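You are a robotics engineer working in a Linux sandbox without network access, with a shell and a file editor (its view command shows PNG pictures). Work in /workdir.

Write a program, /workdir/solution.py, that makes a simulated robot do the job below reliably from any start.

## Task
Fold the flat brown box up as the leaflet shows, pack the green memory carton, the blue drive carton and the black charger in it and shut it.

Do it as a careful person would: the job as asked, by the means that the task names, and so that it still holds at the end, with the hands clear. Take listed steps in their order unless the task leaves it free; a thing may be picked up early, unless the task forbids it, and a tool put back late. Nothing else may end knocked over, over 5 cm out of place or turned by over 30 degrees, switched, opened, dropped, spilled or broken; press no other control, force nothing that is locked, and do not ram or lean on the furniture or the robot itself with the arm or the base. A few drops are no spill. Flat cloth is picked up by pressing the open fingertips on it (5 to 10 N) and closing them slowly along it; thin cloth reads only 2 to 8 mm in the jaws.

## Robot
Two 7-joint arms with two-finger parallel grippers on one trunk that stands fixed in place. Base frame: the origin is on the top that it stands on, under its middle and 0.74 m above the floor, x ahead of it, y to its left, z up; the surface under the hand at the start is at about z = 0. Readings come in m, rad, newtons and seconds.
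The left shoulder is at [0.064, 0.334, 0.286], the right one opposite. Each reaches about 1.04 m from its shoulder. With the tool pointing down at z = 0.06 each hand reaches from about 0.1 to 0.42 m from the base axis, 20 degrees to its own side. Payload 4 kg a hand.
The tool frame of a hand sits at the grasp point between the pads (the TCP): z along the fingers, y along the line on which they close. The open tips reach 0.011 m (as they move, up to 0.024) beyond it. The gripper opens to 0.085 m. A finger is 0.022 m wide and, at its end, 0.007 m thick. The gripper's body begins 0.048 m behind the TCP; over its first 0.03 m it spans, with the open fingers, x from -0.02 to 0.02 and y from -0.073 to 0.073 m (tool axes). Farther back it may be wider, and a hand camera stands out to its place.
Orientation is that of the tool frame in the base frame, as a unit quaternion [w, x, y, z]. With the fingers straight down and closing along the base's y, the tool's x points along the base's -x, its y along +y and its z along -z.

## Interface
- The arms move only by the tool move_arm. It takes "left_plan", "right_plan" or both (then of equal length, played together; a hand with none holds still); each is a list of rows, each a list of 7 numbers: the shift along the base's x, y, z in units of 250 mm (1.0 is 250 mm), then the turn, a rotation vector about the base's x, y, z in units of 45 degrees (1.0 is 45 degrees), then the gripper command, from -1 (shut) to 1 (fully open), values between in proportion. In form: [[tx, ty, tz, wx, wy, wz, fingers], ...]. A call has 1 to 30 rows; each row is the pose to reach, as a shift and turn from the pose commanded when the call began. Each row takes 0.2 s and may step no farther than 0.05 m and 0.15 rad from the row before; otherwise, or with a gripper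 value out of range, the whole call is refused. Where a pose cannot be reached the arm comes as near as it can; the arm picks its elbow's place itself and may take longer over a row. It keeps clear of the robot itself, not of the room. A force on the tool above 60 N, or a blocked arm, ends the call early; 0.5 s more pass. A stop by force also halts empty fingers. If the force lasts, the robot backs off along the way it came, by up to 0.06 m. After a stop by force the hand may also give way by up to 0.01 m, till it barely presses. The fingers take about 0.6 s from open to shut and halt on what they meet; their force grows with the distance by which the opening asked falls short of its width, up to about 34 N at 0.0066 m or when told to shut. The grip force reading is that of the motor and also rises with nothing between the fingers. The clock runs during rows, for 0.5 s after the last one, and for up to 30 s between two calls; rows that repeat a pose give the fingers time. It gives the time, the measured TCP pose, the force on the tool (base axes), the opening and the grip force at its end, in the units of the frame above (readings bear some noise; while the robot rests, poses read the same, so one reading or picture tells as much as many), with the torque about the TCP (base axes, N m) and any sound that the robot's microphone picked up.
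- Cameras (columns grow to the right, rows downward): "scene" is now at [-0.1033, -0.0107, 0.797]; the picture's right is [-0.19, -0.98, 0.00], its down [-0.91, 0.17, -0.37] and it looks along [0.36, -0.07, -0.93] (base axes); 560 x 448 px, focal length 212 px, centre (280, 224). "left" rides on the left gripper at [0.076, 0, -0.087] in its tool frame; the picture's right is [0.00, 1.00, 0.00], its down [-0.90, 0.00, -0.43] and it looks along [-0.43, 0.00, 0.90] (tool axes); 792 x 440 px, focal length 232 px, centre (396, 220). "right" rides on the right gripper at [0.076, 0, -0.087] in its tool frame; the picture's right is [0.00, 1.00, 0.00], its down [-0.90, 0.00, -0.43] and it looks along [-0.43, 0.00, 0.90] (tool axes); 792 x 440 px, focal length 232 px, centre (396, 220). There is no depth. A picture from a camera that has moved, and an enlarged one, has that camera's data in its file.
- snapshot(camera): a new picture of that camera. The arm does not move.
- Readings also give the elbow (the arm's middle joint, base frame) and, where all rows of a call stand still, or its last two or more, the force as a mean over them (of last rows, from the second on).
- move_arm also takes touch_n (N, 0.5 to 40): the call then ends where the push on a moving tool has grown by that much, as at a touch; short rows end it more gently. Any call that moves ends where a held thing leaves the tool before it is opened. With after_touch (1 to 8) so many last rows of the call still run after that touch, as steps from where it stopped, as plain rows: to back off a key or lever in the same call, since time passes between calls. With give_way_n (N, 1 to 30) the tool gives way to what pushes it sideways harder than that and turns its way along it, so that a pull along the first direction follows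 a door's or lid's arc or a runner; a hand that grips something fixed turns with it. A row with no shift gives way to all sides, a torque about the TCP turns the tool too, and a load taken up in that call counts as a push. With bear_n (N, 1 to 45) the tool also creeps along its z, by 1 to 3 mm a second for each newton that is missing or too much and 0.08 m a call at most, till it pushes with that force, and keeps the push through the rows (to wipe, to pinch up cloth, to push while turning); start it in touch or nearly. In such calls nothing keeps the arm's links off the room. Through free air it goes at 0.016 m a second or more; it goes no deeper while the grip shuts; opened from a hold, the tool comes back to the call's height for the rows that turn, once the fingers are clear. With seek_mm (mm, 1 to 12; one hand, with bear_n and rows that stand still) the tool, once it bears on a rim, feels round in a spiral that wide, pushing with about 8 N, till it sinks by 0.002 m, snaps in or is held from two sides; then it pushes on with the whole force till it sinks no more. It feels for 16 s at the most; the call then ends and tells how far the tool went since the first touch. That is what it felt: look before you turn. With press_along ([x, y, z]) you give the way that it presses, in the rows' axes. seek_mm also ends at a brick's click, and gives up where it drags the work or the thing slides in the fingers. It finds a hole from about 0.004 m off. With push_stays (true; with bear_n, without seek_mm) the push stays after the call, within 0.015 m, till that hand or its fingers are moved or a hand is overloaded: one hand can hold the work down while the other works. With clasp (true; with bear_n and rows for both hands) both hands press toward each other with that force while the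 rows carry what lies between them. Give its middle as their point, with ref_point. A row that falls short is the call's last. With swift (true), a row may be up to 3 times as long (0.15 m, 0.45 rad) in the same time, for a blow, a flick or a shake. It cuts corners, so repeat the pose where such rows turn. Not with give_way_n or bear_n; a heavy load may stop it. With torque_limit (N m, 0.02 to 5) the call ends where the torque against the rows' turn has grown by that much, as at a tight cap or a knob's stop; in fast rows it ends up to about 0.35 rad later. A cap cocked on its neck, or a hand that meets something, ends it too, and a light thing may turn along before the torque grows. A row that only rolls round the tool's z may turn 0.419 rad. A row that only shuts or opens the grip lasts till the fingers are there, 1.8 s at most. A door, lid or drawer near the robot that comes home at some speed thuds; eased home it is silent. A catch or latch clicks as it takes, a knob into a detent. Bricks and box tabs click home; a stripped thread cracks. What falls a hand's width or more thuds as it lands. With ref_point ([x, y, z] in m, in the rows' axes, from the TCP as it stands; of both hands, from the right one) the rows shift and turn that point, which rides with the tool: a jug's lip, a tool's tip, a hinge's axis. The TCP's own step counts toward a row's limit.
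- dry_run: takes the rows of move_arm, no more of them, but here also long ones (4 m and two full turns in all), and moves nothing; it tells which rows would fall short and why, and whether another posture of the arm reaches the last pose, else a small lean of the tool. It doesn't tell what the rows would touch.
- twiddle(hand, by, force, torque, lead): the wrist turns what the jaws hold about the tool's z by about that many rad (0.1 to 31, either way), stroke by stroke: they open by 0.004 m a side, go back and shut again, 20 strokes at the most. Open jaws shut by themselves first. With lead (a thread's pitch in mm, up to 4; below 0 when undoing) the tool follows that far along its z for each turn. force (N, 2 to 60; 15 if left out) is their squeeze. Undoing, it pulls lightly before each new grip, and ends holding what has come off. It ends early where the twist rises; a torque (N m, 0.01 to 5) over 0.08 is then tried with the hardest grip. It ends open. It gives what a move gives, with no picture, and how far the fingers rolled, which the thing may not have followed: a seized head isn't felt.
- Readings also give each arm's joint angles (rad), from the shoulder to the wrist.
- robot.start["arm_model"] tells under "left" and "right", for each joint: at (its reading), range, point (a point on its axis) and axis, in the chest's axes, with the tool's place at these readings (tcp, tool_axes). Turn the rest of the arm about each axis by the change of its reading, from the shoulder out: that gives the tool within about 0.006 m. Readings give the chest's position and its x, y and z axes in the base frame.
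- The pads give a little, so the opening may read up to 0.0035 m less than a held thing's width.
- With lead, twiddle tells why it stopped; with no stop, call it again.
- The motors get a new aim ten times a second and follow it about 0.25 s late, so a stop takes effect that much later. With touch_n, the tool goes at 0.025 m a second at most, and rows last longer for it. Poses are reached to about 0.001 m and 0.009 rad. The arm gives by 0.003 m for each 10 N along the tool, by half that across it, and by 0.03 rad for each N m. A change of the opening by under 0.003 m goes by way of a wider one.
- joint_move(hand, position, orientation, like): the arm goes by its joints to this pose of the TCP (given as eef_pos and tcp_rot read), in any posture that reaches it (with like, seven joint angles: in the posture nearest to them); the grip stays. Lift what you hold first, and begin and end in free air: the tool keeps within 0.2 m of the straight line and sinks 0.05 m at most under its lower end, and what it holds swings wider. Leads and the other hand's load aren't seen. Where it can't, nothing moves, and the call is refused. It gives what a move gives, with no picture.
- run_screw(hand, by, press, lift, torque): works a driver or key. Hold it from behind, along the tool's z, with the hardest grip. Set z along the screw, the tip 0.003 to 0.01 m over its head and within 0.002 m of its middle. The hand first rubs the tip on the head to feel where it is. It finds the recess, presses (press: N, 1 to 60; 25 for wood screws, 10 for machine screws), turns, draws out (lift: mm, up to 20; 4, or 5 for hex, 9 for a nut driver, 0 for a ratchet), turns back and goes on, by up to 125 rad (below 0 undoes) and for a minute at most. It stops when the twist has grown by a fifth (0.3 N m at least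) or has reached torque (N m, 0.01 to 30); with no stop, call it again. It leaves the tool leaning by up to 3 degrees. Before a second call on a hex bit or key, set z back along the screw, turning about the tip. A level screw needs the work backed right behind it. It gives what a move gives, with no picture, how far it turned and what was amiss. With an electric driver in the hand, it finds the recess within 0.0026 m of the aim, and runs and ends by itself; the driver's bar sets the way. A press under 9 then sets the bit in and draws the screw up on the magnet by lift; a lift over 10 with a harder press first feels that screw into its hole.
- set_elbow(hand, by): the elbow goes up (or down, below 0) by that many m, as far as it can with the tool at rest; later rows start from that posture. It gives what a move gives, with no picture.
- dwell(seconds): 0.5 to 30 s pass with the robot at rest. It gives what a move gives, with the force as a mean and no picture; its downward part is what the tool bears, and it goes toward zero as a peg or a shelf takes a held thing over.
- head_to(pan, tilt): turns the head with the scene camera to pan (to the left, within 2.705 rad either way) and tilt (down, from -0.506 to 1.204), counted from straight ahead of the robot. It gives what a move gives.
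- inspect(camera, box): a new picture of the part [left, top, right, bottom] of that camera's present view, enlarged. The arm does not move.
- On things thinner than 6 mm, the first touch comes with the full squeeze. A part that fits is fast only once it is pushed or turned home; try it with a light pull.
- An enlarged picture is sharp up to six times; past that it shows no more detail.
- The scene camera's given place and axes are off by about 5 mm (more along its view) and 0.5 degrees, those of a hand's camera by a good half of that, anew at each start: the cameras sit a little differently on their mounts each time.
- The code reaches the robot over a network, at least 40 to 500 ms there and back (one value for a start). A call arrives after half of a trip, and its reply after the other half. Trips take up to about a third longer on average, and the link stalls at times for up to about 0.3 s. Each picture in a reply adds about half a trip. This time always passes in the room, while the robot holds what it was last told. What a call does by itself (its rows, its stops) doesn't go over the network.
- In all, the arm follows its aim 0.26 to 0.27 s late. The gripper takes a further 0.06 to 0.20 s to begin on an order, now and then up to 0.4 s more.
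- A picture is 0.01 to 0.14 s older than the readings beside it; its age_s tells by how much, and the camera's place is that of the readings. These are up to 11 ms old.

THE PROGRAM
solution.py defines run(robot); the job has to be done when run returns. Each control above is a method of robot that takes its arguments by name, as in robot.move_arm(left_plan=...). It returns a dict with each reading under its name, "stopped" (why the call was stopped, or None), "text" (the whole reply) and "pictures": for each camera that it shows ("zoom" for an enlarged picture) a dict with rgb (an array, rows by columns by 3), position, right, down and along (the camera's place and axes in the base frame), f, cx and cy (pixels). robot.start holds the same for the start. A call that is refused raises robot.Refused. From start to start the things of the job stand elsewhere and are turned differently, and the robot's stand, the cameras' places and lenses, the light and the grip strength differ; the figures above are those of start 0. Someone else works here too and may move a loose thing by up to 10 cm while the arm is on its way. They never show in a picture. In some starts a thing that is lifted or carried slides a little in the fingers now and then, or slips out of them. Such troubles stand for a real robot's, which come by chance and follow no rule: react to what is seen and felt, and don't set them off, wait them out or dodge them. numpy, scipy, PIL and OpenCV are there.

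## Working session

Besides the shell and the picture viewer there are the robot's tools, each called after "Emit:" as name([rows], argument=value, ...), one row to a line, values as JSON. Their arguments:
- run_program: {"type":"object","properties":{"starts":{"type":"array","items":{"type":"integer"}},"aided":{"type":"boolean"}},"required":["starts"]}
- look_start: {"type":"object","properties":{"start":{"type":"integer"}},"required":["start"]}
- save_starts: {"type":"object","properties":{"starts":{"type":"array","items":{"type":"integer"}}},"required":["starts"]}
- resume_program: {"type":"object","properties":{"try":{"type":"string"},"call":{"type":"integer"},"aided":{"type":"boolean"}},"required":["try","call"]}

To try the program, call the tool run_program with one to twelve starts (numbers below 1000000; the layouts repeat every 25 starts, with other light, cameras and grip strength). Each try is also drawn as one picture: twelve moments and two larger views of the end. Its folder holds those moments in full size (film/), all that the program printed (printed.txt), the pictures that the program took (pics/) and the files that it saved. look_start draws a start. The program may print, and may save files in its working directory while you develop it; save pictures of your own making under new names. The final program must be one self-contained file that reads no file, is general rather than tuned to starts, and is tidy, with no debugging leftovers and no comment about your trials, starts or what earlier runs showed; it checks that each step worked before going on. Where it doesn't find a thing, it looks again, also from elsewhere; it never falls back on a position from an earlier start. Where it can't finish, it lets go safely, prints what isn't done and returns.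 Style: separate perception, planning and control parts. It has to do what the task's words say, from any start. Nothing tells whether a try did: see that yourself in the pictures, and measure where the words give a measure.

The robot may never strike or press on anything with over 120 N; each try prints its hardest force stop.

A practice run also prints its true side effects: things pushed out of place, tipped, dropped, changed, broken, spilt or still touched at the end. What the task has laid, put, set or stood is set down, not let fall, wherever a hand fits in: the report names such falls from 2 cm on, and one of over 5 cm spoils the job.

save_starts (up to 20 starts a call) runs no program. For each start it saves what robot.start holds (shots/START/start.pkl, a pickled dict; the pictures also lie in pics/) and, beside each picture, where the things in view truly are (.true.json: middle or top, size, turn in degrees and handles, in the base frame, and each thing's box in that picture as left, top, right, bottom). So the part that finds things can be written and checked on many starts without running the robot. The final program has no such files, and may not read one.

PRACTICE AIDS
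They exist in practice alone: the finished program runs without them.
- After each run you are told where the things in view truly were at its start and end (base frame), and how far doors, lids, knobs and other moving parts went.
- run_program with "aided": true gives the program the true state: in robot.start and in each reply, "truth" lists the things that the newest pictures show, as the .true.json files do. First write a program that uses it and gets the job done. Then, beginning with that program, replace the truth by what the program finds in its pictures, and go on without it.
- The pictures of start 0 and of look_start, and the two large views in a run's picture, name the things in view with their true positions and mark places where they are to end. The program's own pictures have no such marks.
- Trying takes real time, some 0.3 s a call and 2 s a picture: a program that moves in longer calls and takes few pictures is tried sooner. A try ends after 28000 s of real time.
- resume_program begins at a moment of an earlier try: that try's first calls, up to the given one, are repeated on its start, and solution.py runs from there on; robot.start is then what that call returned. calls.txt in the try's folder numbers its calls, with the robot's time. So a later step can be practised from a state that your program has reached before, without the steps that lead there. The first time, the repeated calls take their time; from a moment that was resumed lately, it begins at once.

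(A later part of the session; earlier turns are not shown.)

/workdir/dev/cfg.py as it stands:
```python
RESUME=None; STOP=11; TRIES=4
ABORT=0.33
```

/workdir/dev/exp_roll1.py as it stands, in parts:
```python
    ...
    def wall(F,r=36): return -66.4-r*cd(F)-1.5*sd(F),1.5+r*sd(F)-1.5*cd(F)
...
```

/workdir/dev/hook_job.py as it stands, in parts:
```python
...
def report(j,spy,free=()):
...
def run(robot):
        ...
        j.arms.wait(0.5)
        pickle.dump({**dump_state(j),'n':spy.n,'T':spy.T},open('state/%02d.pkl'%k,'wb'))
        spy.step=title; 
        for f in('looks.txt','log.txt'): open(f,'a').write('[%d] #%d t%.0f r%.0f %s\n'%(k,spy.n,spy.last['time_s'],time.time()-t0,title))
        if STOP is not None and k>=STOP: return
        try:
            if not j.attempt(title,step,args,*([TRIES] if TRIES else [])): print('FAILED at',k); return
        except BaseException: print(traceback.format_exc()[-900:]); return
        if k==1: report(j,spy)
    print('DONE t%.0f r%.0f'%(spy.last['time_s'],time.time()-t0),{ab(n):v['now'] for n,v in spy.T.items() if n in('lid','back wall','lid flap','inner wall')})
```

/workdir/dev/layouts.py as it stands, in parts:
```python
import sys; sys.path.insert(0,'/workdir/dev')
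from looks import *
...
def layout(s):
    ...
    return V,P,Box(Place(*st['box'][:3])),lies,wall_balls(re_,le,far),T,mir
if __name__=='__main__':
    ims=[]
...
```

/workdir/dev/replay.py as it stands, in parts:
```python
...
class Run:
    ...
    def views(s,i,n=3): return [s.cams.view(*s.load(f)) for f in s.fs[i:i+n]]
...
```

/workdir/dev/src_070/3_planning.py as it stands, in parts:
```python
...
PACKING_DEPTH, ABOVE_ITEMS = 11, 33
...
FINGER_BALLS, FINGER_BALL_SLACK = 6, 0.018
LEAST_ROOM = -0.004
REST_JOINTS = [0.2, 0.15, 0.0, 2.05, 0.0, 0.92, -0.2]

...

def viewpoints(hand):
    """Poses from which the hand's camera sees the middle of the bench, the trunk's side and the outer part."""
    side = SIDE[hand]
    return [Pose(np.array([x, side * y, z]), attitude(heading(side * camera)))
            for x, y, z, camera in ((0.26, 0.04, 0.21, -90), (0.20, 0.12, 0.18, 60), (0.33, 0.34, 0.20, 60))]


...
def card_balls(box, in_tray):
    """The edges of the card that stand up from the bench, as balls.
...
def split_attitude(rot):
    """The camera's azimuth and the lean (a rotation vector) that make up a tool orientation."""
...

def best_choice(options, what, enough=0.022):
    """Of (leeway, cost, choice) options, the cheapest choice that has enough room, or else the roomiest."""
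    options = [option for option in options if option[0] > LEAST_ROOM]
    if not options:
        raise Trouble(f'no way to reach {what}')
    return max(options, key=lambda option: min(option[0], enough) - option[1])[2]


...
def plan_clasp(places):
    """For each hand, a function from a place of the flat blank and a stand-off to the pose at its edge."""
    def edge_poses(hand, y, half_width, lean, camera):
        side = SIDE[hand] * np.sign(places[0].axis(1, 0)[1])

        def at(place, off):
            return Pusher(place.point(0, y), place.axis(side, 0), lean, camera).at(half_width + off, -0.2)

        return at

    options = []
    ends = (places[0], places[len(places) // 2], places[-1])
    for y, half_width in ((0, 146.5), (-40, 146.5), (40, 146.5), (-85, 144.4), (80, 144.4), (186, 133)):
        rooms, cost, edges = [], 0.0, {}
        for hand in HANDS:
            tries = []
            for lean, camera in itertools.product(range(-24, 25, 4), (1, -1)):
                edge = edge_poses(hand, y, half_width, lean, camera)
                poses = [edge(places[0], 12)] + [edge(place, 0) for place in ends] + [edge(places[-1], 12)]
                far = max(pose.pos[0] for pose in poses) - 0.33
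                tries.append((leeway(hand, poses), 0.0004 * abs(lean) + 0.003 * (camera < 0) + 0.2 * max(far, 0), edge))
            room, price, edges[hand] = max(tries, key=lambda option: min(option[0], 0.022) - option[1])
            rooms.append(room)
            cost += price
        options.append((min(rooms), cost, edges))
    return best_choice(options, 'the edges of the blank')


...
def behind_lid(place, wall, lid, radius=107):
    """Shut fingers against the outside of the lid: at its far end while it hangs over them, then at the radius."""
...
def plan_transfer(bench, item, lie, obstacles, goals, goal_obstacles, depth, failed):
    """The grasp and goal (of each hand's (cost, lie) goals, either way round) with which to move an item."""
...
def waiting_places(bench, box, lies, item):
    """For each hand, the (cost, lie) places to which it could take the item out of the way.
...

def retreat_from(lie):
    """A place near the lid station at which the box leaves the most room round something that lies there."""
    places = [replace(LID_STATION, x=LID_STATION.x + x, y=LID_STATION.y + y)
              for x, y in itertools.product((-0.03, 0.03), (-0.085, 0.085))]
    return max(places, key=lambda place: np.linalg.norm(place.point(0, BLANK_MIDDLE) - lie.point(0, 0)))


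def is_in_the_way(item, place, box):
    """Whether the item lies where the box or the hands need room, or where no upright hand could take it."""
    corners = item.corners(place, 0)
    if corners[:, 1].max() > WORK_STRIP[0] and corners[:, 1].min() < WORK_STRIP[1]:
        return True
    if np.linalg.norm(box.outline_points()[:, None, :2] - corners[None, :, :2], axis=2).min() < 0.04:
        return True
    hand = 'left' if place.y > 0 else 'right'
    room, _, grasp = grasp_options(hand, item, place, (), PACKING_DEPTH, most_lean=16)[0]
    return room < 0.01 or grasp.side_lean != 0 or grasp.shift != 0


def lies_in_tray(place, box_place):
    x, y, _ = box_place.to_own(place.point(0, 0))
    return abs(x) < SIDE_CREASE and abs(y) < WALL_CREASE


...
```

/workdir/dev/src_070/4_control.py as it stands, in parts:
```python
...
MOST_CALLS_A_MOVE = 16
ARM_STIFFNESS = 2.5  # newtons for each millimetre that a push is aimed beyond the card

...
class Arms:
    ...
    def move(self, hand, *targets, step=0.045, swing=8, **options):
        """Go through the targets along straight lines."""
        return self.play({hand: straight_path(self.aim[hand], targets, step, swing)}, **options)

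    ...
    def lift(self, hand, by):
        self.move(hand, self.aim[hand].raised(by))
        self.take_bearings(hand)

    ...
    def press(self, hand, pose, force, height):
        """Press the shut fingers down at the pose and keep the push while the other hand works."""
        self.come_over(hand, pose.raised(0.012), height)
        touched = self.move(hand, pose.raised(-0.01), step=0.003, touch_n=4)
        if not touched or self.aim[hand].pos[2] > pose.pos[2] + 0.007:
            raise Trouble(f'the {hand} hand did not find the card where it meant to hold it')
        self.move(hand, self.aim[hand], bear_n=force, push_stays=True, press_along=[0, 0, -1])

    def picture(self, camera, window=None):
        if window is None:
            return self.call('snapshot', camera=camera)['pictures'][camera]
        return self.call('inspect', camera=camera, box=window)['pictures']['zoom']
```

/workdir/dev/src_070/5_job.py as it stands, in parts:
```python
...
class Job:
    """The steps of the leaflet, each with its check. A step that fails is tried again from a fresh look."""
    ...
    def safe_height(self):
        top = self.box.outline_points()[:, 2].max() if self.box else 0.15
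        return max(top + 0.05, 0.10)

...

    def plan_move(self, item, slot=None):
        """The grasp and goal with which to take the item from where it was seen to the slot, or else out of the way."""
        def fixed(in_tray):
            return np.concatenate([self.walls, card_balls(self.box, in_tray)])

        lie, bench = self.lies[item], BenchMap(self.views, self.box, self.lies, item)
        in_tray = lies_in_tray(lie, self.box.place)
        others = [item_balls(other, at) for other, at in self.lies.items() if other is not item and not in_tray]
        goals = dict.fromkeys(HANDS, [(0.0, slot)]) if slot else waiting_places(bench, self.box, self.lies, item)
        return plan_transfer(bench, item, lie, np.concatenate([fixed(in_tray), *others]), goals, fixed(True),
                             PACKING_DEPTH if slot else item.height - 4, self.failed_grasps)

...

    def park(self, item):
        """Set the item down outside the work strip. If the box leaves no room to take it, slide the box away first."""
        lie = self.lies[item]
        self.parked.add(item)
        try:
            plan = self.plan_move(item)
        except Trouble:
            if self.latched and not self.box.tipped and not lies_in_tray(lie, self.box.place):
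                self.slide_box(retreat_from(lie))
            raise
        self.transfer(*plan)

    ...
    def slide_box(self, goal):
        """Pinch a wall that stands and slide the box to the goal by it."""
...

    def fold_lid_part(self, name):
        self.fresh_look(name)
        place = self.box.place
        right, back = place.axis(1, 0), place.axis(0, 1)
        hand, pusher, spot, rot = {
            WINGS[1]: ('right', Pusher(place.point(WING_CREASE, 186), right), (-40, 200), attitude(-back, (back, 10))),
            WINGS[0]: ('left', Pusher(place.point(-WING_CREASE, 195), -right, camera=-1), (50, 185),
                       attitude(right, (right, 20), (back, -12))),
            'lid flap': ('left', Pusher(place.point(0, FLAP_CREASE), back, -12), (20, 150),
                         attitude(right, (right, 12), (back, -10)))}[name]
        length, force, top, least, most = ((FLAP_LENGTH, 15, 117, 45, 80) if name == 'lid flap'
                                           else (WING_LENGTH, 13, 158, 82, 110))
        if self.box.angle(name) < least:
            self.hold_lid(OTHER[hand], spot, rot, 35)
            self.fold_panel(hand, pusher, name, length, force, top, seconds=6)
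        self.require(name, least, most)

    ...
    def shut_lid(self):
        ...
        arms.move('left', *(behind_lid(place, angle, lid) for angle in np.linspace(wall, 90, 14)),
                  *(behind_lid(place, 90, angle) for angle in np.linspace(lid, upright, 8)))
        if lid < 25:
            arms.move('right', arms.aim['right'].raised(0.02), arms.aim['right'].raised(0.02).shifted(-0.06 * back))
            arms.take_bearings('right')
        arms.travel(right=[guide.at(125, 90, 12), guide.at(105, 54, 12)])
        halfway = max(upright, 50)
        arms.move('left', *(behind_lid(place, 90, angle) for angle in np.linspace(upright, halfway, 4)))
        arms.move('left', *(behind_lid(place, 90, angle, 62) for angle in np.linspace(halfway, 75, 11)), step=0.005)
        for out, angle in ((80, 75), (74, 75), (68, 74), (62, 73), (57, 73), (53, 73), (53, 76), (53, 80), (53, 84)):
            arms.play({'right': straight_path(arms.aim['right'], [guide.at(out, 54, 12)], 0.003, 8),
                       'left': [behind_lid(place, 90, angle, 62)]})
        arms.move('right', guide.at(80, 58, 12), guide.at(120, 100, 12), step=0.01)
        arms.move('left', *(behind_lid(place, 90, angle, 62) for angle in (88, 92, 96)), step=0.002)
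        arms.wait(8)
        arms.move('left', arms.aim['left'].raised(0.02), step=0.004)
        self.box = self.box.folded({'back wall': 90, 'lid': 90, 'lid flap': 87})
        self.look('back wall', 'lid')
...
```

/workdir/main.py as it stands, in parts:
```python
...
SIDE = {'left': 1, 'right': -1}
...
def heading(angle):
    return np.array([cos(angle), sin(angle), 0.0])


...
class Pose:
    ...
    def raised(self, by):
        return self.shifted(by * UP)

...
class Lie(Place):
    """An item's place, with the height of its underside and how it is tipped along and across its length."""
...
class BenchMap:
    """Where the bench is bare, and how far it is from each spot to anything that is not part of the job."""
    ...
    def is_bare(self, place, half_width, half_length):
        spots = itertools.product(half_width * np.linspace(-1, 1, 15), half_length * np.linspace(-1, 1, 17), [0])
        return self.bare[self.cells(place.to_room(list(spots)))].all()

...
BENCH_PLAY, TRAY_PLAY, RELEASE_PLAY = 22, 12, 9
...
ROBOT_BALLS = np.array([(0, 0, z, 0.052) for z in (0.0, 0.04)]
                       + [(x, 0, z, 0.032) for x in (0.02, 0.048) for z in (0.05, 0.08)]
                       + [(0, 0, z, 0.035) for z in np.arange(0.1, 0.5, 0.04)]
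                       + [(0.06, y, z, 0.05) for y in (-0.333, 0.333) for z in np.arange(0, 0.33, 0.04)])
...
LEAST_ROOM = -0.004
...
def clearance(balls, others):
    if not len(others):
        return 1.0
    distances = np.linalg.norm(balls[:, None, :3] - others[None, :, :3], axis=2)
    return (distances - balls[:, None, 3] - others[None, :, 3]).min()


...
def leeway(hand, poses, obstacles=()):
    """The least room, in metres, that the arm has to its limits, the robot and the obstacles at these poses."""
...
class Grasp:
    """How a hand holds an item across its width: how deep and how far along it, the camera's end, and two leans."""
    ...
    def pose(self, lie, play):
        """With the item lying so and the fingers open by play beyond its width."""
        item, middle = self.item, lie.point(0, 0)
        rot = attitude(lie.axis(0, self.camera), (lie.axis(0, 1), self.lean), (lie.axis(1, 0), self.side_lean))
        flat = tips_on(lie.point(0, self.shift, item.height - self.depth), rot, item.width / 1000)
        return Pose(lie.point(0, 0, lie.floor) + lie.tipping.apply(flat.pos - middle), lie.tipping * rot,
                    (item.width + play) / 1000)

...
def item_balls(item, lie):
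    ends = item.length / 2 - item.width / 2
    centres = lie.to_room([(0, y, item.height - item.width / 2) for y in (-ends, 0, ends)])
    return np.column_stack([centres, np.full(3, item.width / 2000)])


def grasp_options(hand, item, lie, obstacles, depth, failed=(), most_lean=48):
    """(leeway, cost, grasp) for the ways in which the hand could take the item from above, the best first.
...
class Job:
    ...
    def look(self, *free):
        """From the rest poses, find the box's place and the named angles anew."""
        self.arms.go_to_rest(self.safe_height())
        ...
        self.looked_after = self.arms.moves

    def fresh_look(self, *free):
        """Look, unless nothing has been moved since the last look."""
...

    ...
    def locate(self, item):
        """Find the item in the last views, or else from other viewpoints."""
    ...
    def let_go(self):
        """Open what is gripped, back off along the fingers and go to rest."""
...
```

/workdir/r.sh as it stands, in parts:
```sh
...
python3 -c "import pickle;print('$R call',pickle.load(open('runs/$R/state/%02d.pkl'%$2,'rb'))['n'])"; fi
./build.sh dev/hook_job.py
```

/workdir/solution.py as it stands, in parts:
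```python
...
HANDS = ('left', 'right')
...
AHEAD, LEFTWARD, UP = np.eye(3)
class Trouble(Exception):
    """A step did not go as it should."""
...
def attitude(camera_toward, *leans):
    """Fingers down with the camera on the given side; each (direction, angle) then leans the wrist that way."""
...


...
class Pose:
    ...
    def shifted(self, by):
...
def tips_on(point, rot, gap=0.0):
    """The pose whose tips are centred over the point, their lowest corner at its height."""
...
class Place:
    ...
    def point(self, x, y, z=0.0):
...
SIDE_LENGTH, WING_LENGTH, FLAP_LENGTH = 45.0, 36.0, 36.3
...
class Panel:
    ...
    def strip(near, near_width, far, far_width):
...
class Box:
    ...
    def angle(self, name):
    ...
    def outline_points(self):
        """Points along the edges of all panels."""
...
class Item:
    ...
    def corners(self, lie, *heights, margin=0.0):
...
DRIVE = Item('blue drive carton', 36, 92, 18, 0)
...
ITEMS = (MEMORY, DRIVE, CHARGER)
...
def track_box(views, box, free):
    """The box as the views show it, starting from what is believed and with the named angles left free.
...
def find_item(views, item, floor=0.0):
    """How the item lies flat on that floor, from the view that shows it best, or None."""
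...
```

```bash
cd /workdir; python3 -c "
from PIL import Image
d='runs/071_start312/pics/'
n=['004_scene','035_right','047_zoom','014_right']
W=Image.new('RGB',(1600,1100))
for i,k in enumerate(n):
    im=Image.open(d+k+'.png').convert('RGB')
    im=im.resize((800,int(800*im.size[1]/im.size[0]))); W.paste(im,((i%2)*800,(i//2)*640))
W.save('/tmp/v.png')
"
```

```text
(no output)
```

View /tmp/v.png

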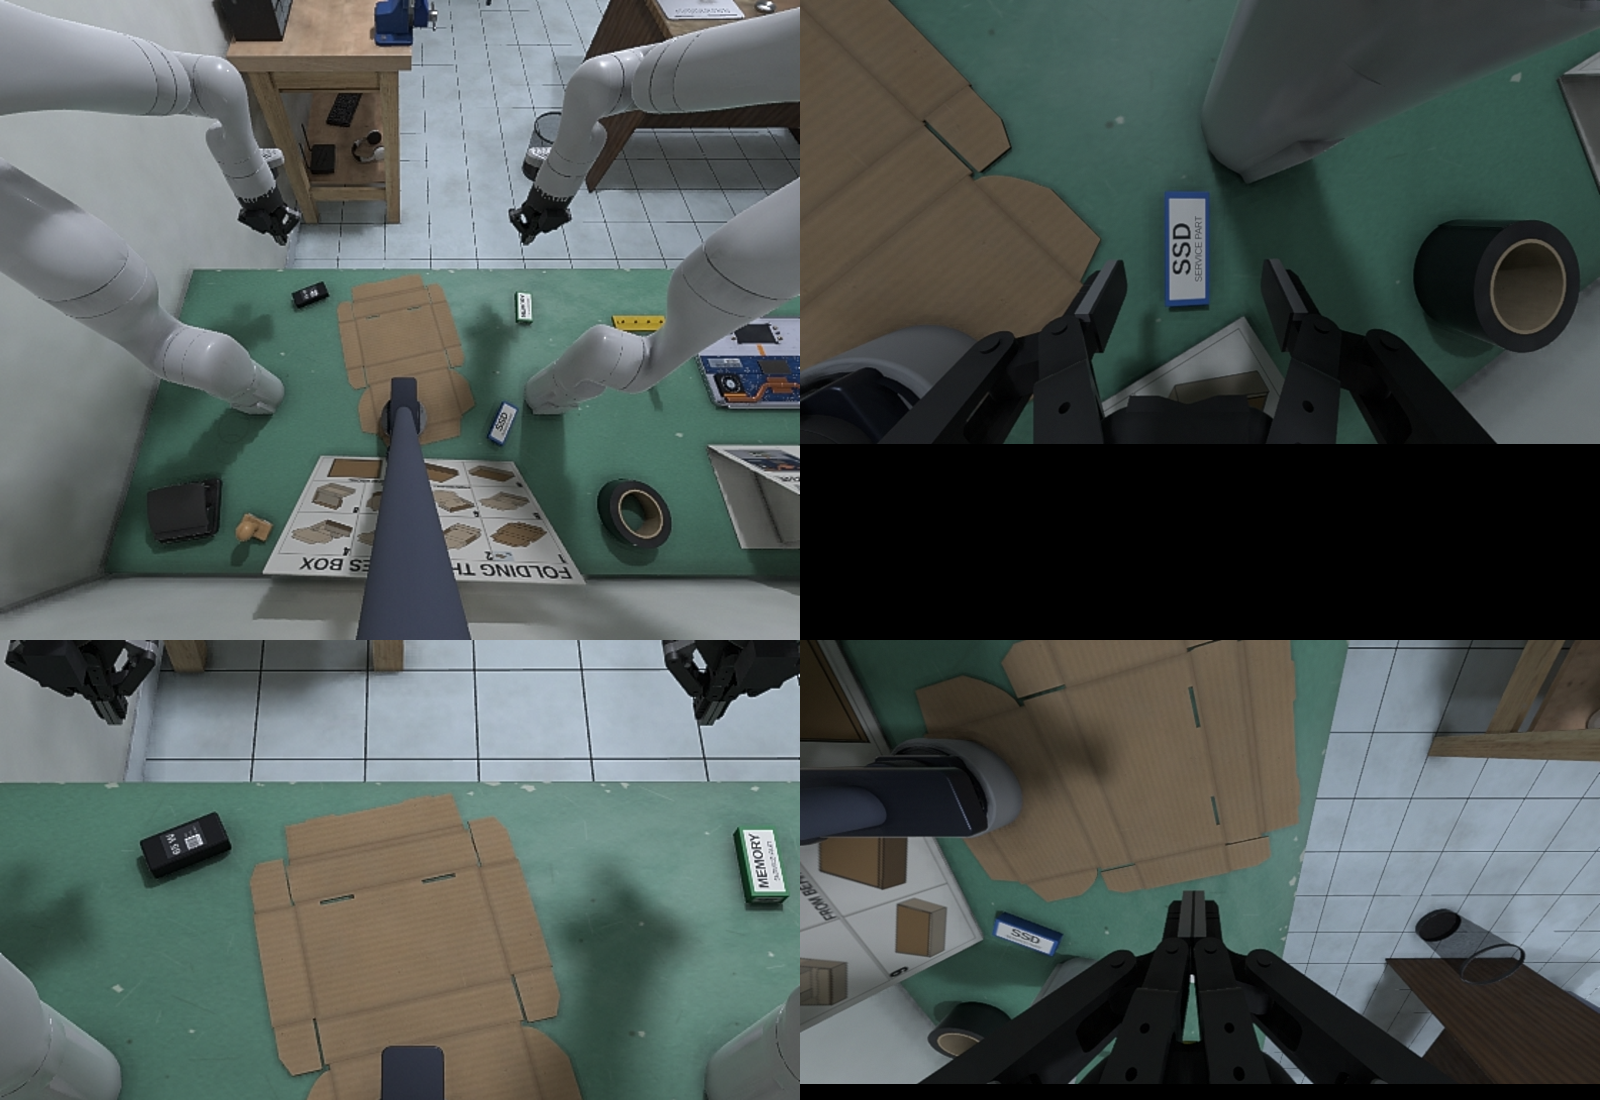

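```bash
cd /workdir; cat dev/layouts.py; cat > dev/mc2.py <<'E'
import sys; sys.path.insert(0,'/workdir/dev')
from layouts import *
from multiprocessing import Pool
def trial(s):
    V,P,b,lies,walls,T,mir=layout(s); rng=np.random.default_rng(s); out=[]
    for it,l in lies.items():
        bm=BenchMap(V,b,lies,it); k=0
        for _ in range(300):
            d=rng.uniform(0.05,0.1)*heading(rng.uniform(0,360)); n=Lie(l.x+d[0],l.y+d[1],l.yaw+rng.uniform(-20,20))
            if not(bm.is_bare(n,it.width/2-6,it.length/2-6) and clearance(item_balls(it,n),ROBOT_BALLS)>-0.015): continue
            obst=np.concatenate([walls]+[item_balls(o,a) for o,a in lies.items() if o is not it]); best=-1
            for h in (['left','right'] if n.y>0 else ['right','left']):
                if -SIDE[h]*n.y>(0.13 if n.x>0.12 else 0) or best>0.005: continue
                g=Grasp(h,it,it.height-4,0,1,0,0)
                for c in (1,-1):
                    p=replace(g,camera=c).pose(n,BENCH_PLAY); best=max(best,leeway(h,[p,p.raised(0.06)],obst))
                if best<0.005: best=max(best,max(o[0] for o in grasp_options(h,it,n,obst,it.height-4)))
            out.append((s,it.name,n.x,n.y,n.yaw,best)); k+=1
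            if k>=16: break
    return out
if __name__=='__main__':
    with Pool(2) as p: R=sum(p.map(trial,range(25),1),[])
    pickle.dump(R,open('/tmp/mc2.pkl','wb'))
    bad=[r for r in R if r[5]<=LEAST_ROOM]; print(len(bad),'of',len(R))
    for r in bad: print('%d %s %.3f %.3f %.0f room %.3f'%(r[0],r[1][:5],r[2],r[3],r[4]%180,r[5]))
E
time timeout 560 python3 dev/mc2.py
```

```text
import sys; sys.path.insert(0,'/workdir/dev')
from looks import *
import main
RUNS={}
for r in sorted(glob.glob('/workdir/runs/06[0-6]*')):
    if os.path.exists(r+'/state/03.pkl') or os.path.exists(r+'/state/02.pkl'): RUNS[int(r.split('start')[1])%25]=r
def layout(s):
    r=RUNS[s]; st=pickle.load(open(r+'/state/02.pkl','rb')); mir=st['mir']
    C=Cameras.__new__(Cameras); C.bench,C.errors=st['cam']; V=[]; P=[]
    fs=[f for f in sorted(glob.glob(r+'/v/*.pkl')) if int(f[-8:-4])<=st['n']]
    first=vv.load(fs[0]); v0=plain_view('scene',first,bench_colour([first])); re_,le,far=bench_ends(v0)
    if mir: re_,le=-le,-re_
    for f in fs[1:]:
        p=vv.load(f); cam=p['camera']
        if mir: p=Mirror.reflect_picture(Mirror,p); cam=OTHER.get(cam,cam)
        V.append(C.view(cam,p)); P.append(p)
    T={}
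    for f in sorted(glob.glob(r+'/v/*.pkl'))[:8][::-1]: T.update(pickle.load(open(f,'rb'))['truth'])
    pl=lambda t,a=0:(t['centre'][0],-t['centre'][1] if mir else t['centre'][1],(180-t['yaw'] if mir else t['yaw'])+a)
    lies={it:Lie(*pl(T[it.name],90*(T[it.name]['size'][0]>T[it.name]['size'][1]))) for it in ITEMS if it.name in T}
    return V,P,Box(Place(*st['box'][:3])),lies,wall_balls(re_,le,far),T,mir
if __name__=='__main__':
    ims=[]
    for s in range(25):
        V,P,b,lies,w,T,mir=layout(s); it=next(iter(lies))
        bm=BenchMap(V,b,lies,it)
        im=np.dstack([np.clip(bm.room/0.075,0,1)*120+bm.bare*100]*3).astype('u1'); im[bm.room==0]=(200,0,0)
        for i,l in lies.items():
            c=(i.corners(l,0)[:,1::-1]-(GRID_Y.min(),GRID_X.min()))/GRID; cv2.fillConvexPoly(im,cv2.convexHull(np.round(c).astype('i4')),{MEMORY:(0,200,0),DRIVE:(0,0,255),CHARGER:(0,0,0)}[i])
        for y in (-0.38,-0.45,-0.52): cv2.rectangle(im,(int((y-.02+.8)/GRID),int((.255+.16)/GRID)),(int((y+.02+.8)/GRID),int((.345+.16)/GRID)),(255,255,0),1)
        im=np.ascontiguousarray(im[::-1,::-1]); cv2.putText(im,str(s),(3,14),0,.5,(255,255,0),1); ims.append(im)
    vv.sheet(ims,5,380)
42 of 1200
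0 blue  0.417 -0.088 4 room -0.012
2 blue  -0.052 -0.095 13 room -0.009
3 green -0.037 -0.245 43 room -0.005
3 green -0.048 -0.250 74 room -0.009
3 blue  0.134 -0.352 165 room -0.006
4 blue  -0.069 -0.152 163 room -0.018
4 blue  -0.052 -0.212 8 room -0.009
4 blue  -0.054 -0.179 177 room -0.011
4 blue  -0.074 -0.238 4 room -0.029
6 green 0.120 -0.363 143 room -0.007
6 green 0.114 -0.374 140 room -0.013
7 blue  0.002 -0.282 103 room -0.023
12 blue  -0.069 -0.280 57 room -0.017
12 blue  -0.038 -0.313 43 room -0.009
12 blue  -0.036 -0.267 68 room -0.007
12 blue  -0.054 -0.260 50 room -0.007
12 blue  -0.054 -0.301 80 room -0.019
12 blue  -0.045 -0.316 76 room -0.023
12 blue  -0.075 -0.289 71 room -0.027
13 blue  -0.065 -0.167 151 room -0.007
13 blue  -0.050 -0.154 10 room -0.005
13 blue  -0.062 -0.179 163 room -0.011
13 blue  -0.083 -0.200 171 room -0.035
13 blue  -0.061 -0.128 2 room -0.018
13 blue  -0.081 -0.186 172 room -0.033
13 blue  -0.055 -0.229 10 room -0.010
13 blue  -0.074 -0.209 162 room -0.022
13 blue  -0.060 -0.187 7 room -0.015
13 blue  -0.083 -0.158 174 room -0.036
13 blue  -0.061 -0.155 10 room -0.015
18 green 0.099 -0.275 45 room -0.004
21 blue  0.123 -0.322 179 room -0.007
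22 black 0.063 0.259 90 room -0.009
22 black 0.060 0.261 84 room -0.007
23 blue  0.095 -0.282 69 room -0.008
23 blue  0.065 -0.274 88 room -0.017
23 blue  0.023 -0.264 86 room -0.016
23 blue  0.071 -0.264 75 room -0.009
23 blue  0.051 -0.272 88 room -0.019
23 blue  0.069 -0.273 77 room -0.016
23 blue  0.041 -0.250 89 room -0.008
24 black 0.095 0.276 124 room -0.015
real	2m13.216s
user	4m18.369s
sys	0m0.553s
```

```bash
cd /workdir
python3 - <<'E'
import re
p='/workdir/src/3_planning.py'; s=open(p).read()
s=s.replace('''def retreat_from(lie):''','''def ways_out(bench, hand, item, lie, obstacles):
    """The best few (cost, shift) that take the item over bare bench to where the hand could grasp it."""
    found = []
    for distance, toward in itertools.product((0.05, 0.09), range(0, 360, 30)):
        shift = distance * heading(toward)
        way = [replace(lie, x=lie.x + share * shift[0], y=lie.y + share * shift[1]) for share in (0.5, 1)]
        if all(bench.is_bare(place, item.width / 2 - 6, item.length / 2 - 6) for place in way):
            room, cost, _ = grasp_options(hand, item, way[-1], obstacles, item.height - 4)[0]
            if room > LEAST_ROOM:
                found.append((cost - min(room, ENOUGH_ROOM), shift))
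    return sorted(found, key=lambda option: option[0])[:4]


def plan_drag(bench, item, lie, obstacles):
    """The hand, pose and shift with which the shut fingers, pressed on an item, slide it into the open.

    The wrist never leans outward, as that swings the elbow toward the walls.
    """
    hand = nearest_hand(lie)
    ways, options = ways_out(bench, hand, item, lie, obstacles), []
    for along, camera, toward, lean in itertools.product(
            (0, -24, 24), range(0, 360, 45), range(0, 181, 20), (0, 15, 30, 42, 54)):
        rot = attitude(heading(camera), (heading(-SIDE[hand] * toward), lean))
        pose = tips_on(lie.point(0, along, lie.floor + item.height), rot)
        room = leeway(hand, [pose, pose.raised(0.06)], obstacles)
        for cost, shift in ways if room > LEAST_ROOM else ():
            later = leeway(hand, [pose.shifted(by) for by in (shift / 2, shift, shift + 0.06 * UP)], obstacles)
            options.append((min(room, later), cost + 0.0002 * (lean + abs(along)), (hand, pose, shift)))
    return best_choice(options, f'the top of the {item.name}')


def retreat_from(lie):''')
s=s.replace('''    hand = 'left' if place.y > 0 else 'right'
    room, _, grasp = grasp_options(hand, item, place, (), PACKING_DEPTH, most_lean=16)[0]
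''','''    room, _, grasp = grasp_options(nearest_hand(place), item, place, (), PACKING_DEPTH, most_lean=16)[0]
''')
s=s.replace('''    if np.linalg.norm(box.outline_points()[:, None, :2] - corners[None, :, :2], axis=2).min() < 0.04:
''','''    if distance_to_box(item, place, box) < 0.04:
''')
s=s.replace('''def is_in_the_way(item, place, box):''','''def distance_to_box(item, place, box):
    return np.linalg.norm(box.outline_points()[:, None, :2] - item.corners(place, 0)[None, :, :2], axis=2).min()


def is_in_the_way(item, place, box):''')
s=s.replace('''def viewpoints(hand):''','''def nearest_hand(place):
    return 'left' if place.y > 0 else 'right'


def viewpoints(hand):''')
s=s.replace("LEAST_ROOM = -0.004\n","LEAST_ROOM, ENOUGH_ROOM = -0.004, 0.022\n")
s=s.replace("enough=0.022):","enough=ENOUGH_ROOM):").replace("min(option[0], 0.022)","min(option[0], ENOUGH_ROOM)")
open(p,'w').write(s)

p='/workdir/src/4_control.py'; s=open(p).read()
s=s.replace("did not find the card where it meant to hold it","met nothing at the height where it meant to press")
s=s.replace('''    def picture(self, camera, window=None):''','''    def drag(self, hand, pose, shift, height):
        """Press the shut fingers lightly on a loose thing and slide it along."""
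        self.press(hand, pose, DRAG_FORCE, height)
        self.move(hand, self.aim[hand].shifted(shift), step=0.005, bear_n=DRAG_FORCE, press_along=[0, 0, -1])
        self.lift(hand, 0.06)

    def picture(self, camera, window=None):''')
s=s.replace("ARM_STIFFNESS = 2.5","DRAG_FORCE = 6\nARM_STIFFNESS = 2.5")
open(p,'w').write(s)

p='/workdir/src/5_job.py'; s=open(p).read()
s=s.replace('''    def park(self, item):
        """Set the item down outside the work strip. If the box leaves no room to take it, slide the box away first."""
        lie = self.lies[item]
        self.parked.add(item)
        try:
            plan = self.plan_move(item)
        except Trouble:
            if self.latched and not self.box.tipped and not lies_in_tray(lie, self.box.place):
                self.slide_box(retreat_from(lie))
            raise
''','''    def make_room(self, item):
        """Slide the box away from an item that cannot be taken, or else the item into the open."""
        lie = self.lies[item]
        if self.latched and not self.box.tipped and distance_to_box(item, lie, self.box) < 0.08:
            self.slide_box(retreat_from(lie))
        elif lie.is_flat:
            bench = BenchMap(self.views, self.box, self.lies, item)
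            self.arms.drag(*plan_drag(bench, item, lie, self.obstacles_round(item)), self.safe_height())

    def park(self, item):
        """Set the item down outside the work strip. If there is no room to take it, make room for the next try."""
        self.parked.add(item)
        try:
            plan = self.plan_move(item)
        except Trouble:
            if not lies_in_tray(self.lies[item], self.box.place):
                self.make_room(item)
            raise
''')
s=s.replace('''    def plan_move(self, item, slot=None):
        """The grasp and goal with which to take the item from where it was seen to the slot, or else out of the way."""
        def fixed(in_tray):
            return np.concatenate([self.walls, card_balls(self.box, in_tray)])

        lie, bench = self.lies[item], BenchMap(self.views, self.box, self.lies, item)
        in_tray = lies_in_tray(lie, self.box.place)
        others = [item_balls(other, at) for other, at in self.lies.items() if other is not item and not in_tray]
        goals = dict.fromkeys(HANDS, [(0.0, slot)]) if slot else waiting_places(bench, self.box, self.lies, item)
        return plan_transfer(bench, item, lie, np.concatenate([fixed(in_tray), *others]), goals, fixed(True),
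''','''    def fixed_obstacles(self, in_tray):
        return np.concatenate([self.walls, card_balls(self.box, in_tray)])

    def obstacles_round(self, item):
        in_tray = lies_in_tray(self.lies[item], self.box.place)
        others = [item_balls(other, at) for other, at in self.lies.items() if other is not item and not in_tray]
        return np.concatenate([self.fixed_obstacles(in_tray), *others])

    def plan_move(self, item, slot=None):
        """The grasp and goal with which to take the item from where it was seen to the slot, or else out of the way."""
        lie, bench = self.lies[item], BenchMap(self.views, self.box, self.lies, item)
        goals = dict.fromkeys(HANDS, [(0.0, slot)]) if slot else waiting_places(bench, self.box, self.lies, item)
        return plan_transfer(bench, item, lie, self.obstacles_round(item), goals, self.fixed_obstacles(in_tray=True),
''')
s=s.replace('''        length, force, top, least, most = ((FLAP_LENGTH, 15, 117, 45, 80) if name == 'lid flap'
                                           else (WING_LENGTH, 13, 158, 82, 110))
''','''        wing_top = 161 if self.box.angle(name) < 60 else 165
        length, force, top, least, most = ((FLAP_LENGTH, 15, 117, 45, 80) if name == 'lid flap'
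                                           else (WING_LENGTH, 13, wing_top, 88, 110))
''')
s=s.replace('''    def fold_lid_part(self, name):
''','''    def fold_lid_part(self, name):
        """A wing has to stand square to pass inside its wall. The flap stays short of that: its spring holds the lid."""
''')
s=s.replace('''        arms.move('left', *(behind_lid(place, 90, angle, 62) for angle in np.linspace(halfway, 75, 11)), step=0.005)
''','''        lowering = [behind_lid(place, 90, angle, 62) for angle in np.linspace(halfway, 75, 11)]
        if arms.move('left', *lowering, step=0.005, touch_n=25):
            raise Trouble('something holds the lid up')
''')
open(p,'w').write(s)
E
./build.sh; cat build.sh; awk 'length>120' solution.py; grep -n "0.022" src/*; cat > dev/drag312.py <<'E'
from replay import *
import time
R=Run('071_start312'); v=R.views(R.looks[-1]); b=track_box(v,R.cams.blank,())
j=Job.__new__(Job); j.views=v; j.box=b; j.walls=R.walls; j.lies={i:find_item(v,i) for i in ITEMS}; j.failed_grasps=[]
print(j.lies[DRIVE]); bm=BenchMap(v,b,j.lies,DRIVE); t=time.time()
print(ways_out(bm,'right',DRIVE,j.lies[DRIVE],j.obstacles_round(DRIVE)),time.time()-t)
h,p,sh=plan_drag(bm,DRIVE,j.lies[DRIVE],j.obstacles_round(DRIVE)); print(h,p.pos,p.wrist,split_attitude(p.rot),sh,leeway(h,[p,p.raised(.06)],j.obstacles_round(DRIVE)),time.time()-t)
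E
cd dev; timeout 200 python3 drag312.py
```

```text
#!/bin/bash
# ./build.sh [hook file]
cd /workdir; cat src/1_geometry.py src/2_perception.py src/3_planning.py src/4_control.py src/5_job.py > main.py
cp main.py solution.py; [ -n "$1" ] && cat dev/hook_base.py "$@" >> solution.py; python3 -c "import ast;ast.parse(open('solution.py').read())"
        """A wing has to stand square to pass inside its wall. The flap stays short of that: its spring holds the lid."""
src/3_planning.py:24:LEAST_ROOM, ENOUGH_ROOM = -0.004, 0.022
src/3_planning.py:450:    found = [(0.022 + 0.04 * np.linalg.norm(spot - (0.25, -0.05)), Lie(*spot, -90, CARD)) for spot in spots]
Lie(x=np.float64(-0.023110855102539064), y=np.float64(-0.2968587646484375), yaw=np.float64(68.87785339355469), floor=0.0, pitch=0.0, roll=0.0)
[(np.float64(0.002876794996886768), array([5.5109106e-18, 9.0000000e-02, 0.0000000e+00])), (np.float64(0.008138304183627987), array([0.025     , 0.04330127, 0.        ])), (np.float64(0.014968084694608131), array([3.061617e-18, 5.000000e-02, 0.000000e+00]))] 2.5624947547912598
right [-0.03569851 -0.27123628  0.04124375] [ 0.08969912 -0.05404121  0.22345718] (np.float64(180.0), array([-0.81620971,  0.4712389 ,  0.        ])) [0.025      0.04330127 0.        ] 0.020134557381674006 4.9233078956604
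```

```bash
cd /workdir; python3 - <<'E'
p='src/5_job.py'; s=open(p).read()
s=s.replace('"""A wing has to stand square to pass inside its wall. The flap stays short of that: its spring holds the lid."""','"""A wing must stand square to pass inside its wall. The flap stays short of that: its spring holds the lid."""')
open(p,'w').write(s)
p='dev/hook_job.py'; s=open(p).read()
s=s.replace("ABORT=0\n","ABORT=0\nDRAG=0\n",1)
s=s.replace("        if k==1: report(j,spy)\n","""        if k==1: report(j,spy)
        if k==1 and DRAG and np.hypot(*(np.array(spy.T['blue drive carton']['centre'][:2])-(-0.006,-0.224)))>0.012:
            for it in ITEMS:
                try:
                    j.fresh_look(); [j.locate(i) for i in ITEMS]; lie=j.lies[it]; t0_=dict(spy.T[it.name])
                    plan=plan_drag(BenchMap(j.views,j.box,j.lies,it),it,lie,j.obstacles_round(it))
                    j.arms.drag(*plan,j.safe_height()); j.look(); t=spy.T[it.name]
                    print('DRAG',it.name[:5],'lean %.0f'%np.degrees(np.linalg.norm(split_attitude(plan[1].rot)[1])),np.round(1000*plan[2][:2]),np.round(1000*(np.array(t['centre'])-t0_['centre'])[:2]),t['yaw']-t0_['yaw'],t.get('tilt'))
                except Trouble as e: print('DRAG',it.name[:5],e); j.let_go()
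            return
""")
open(p,'w').write(s)
E
./r.sh - 0 3 6; echo "DRAG=1" >> dev/cfg.py; awk 'length>120' main.py
```

```text
(no output)
```

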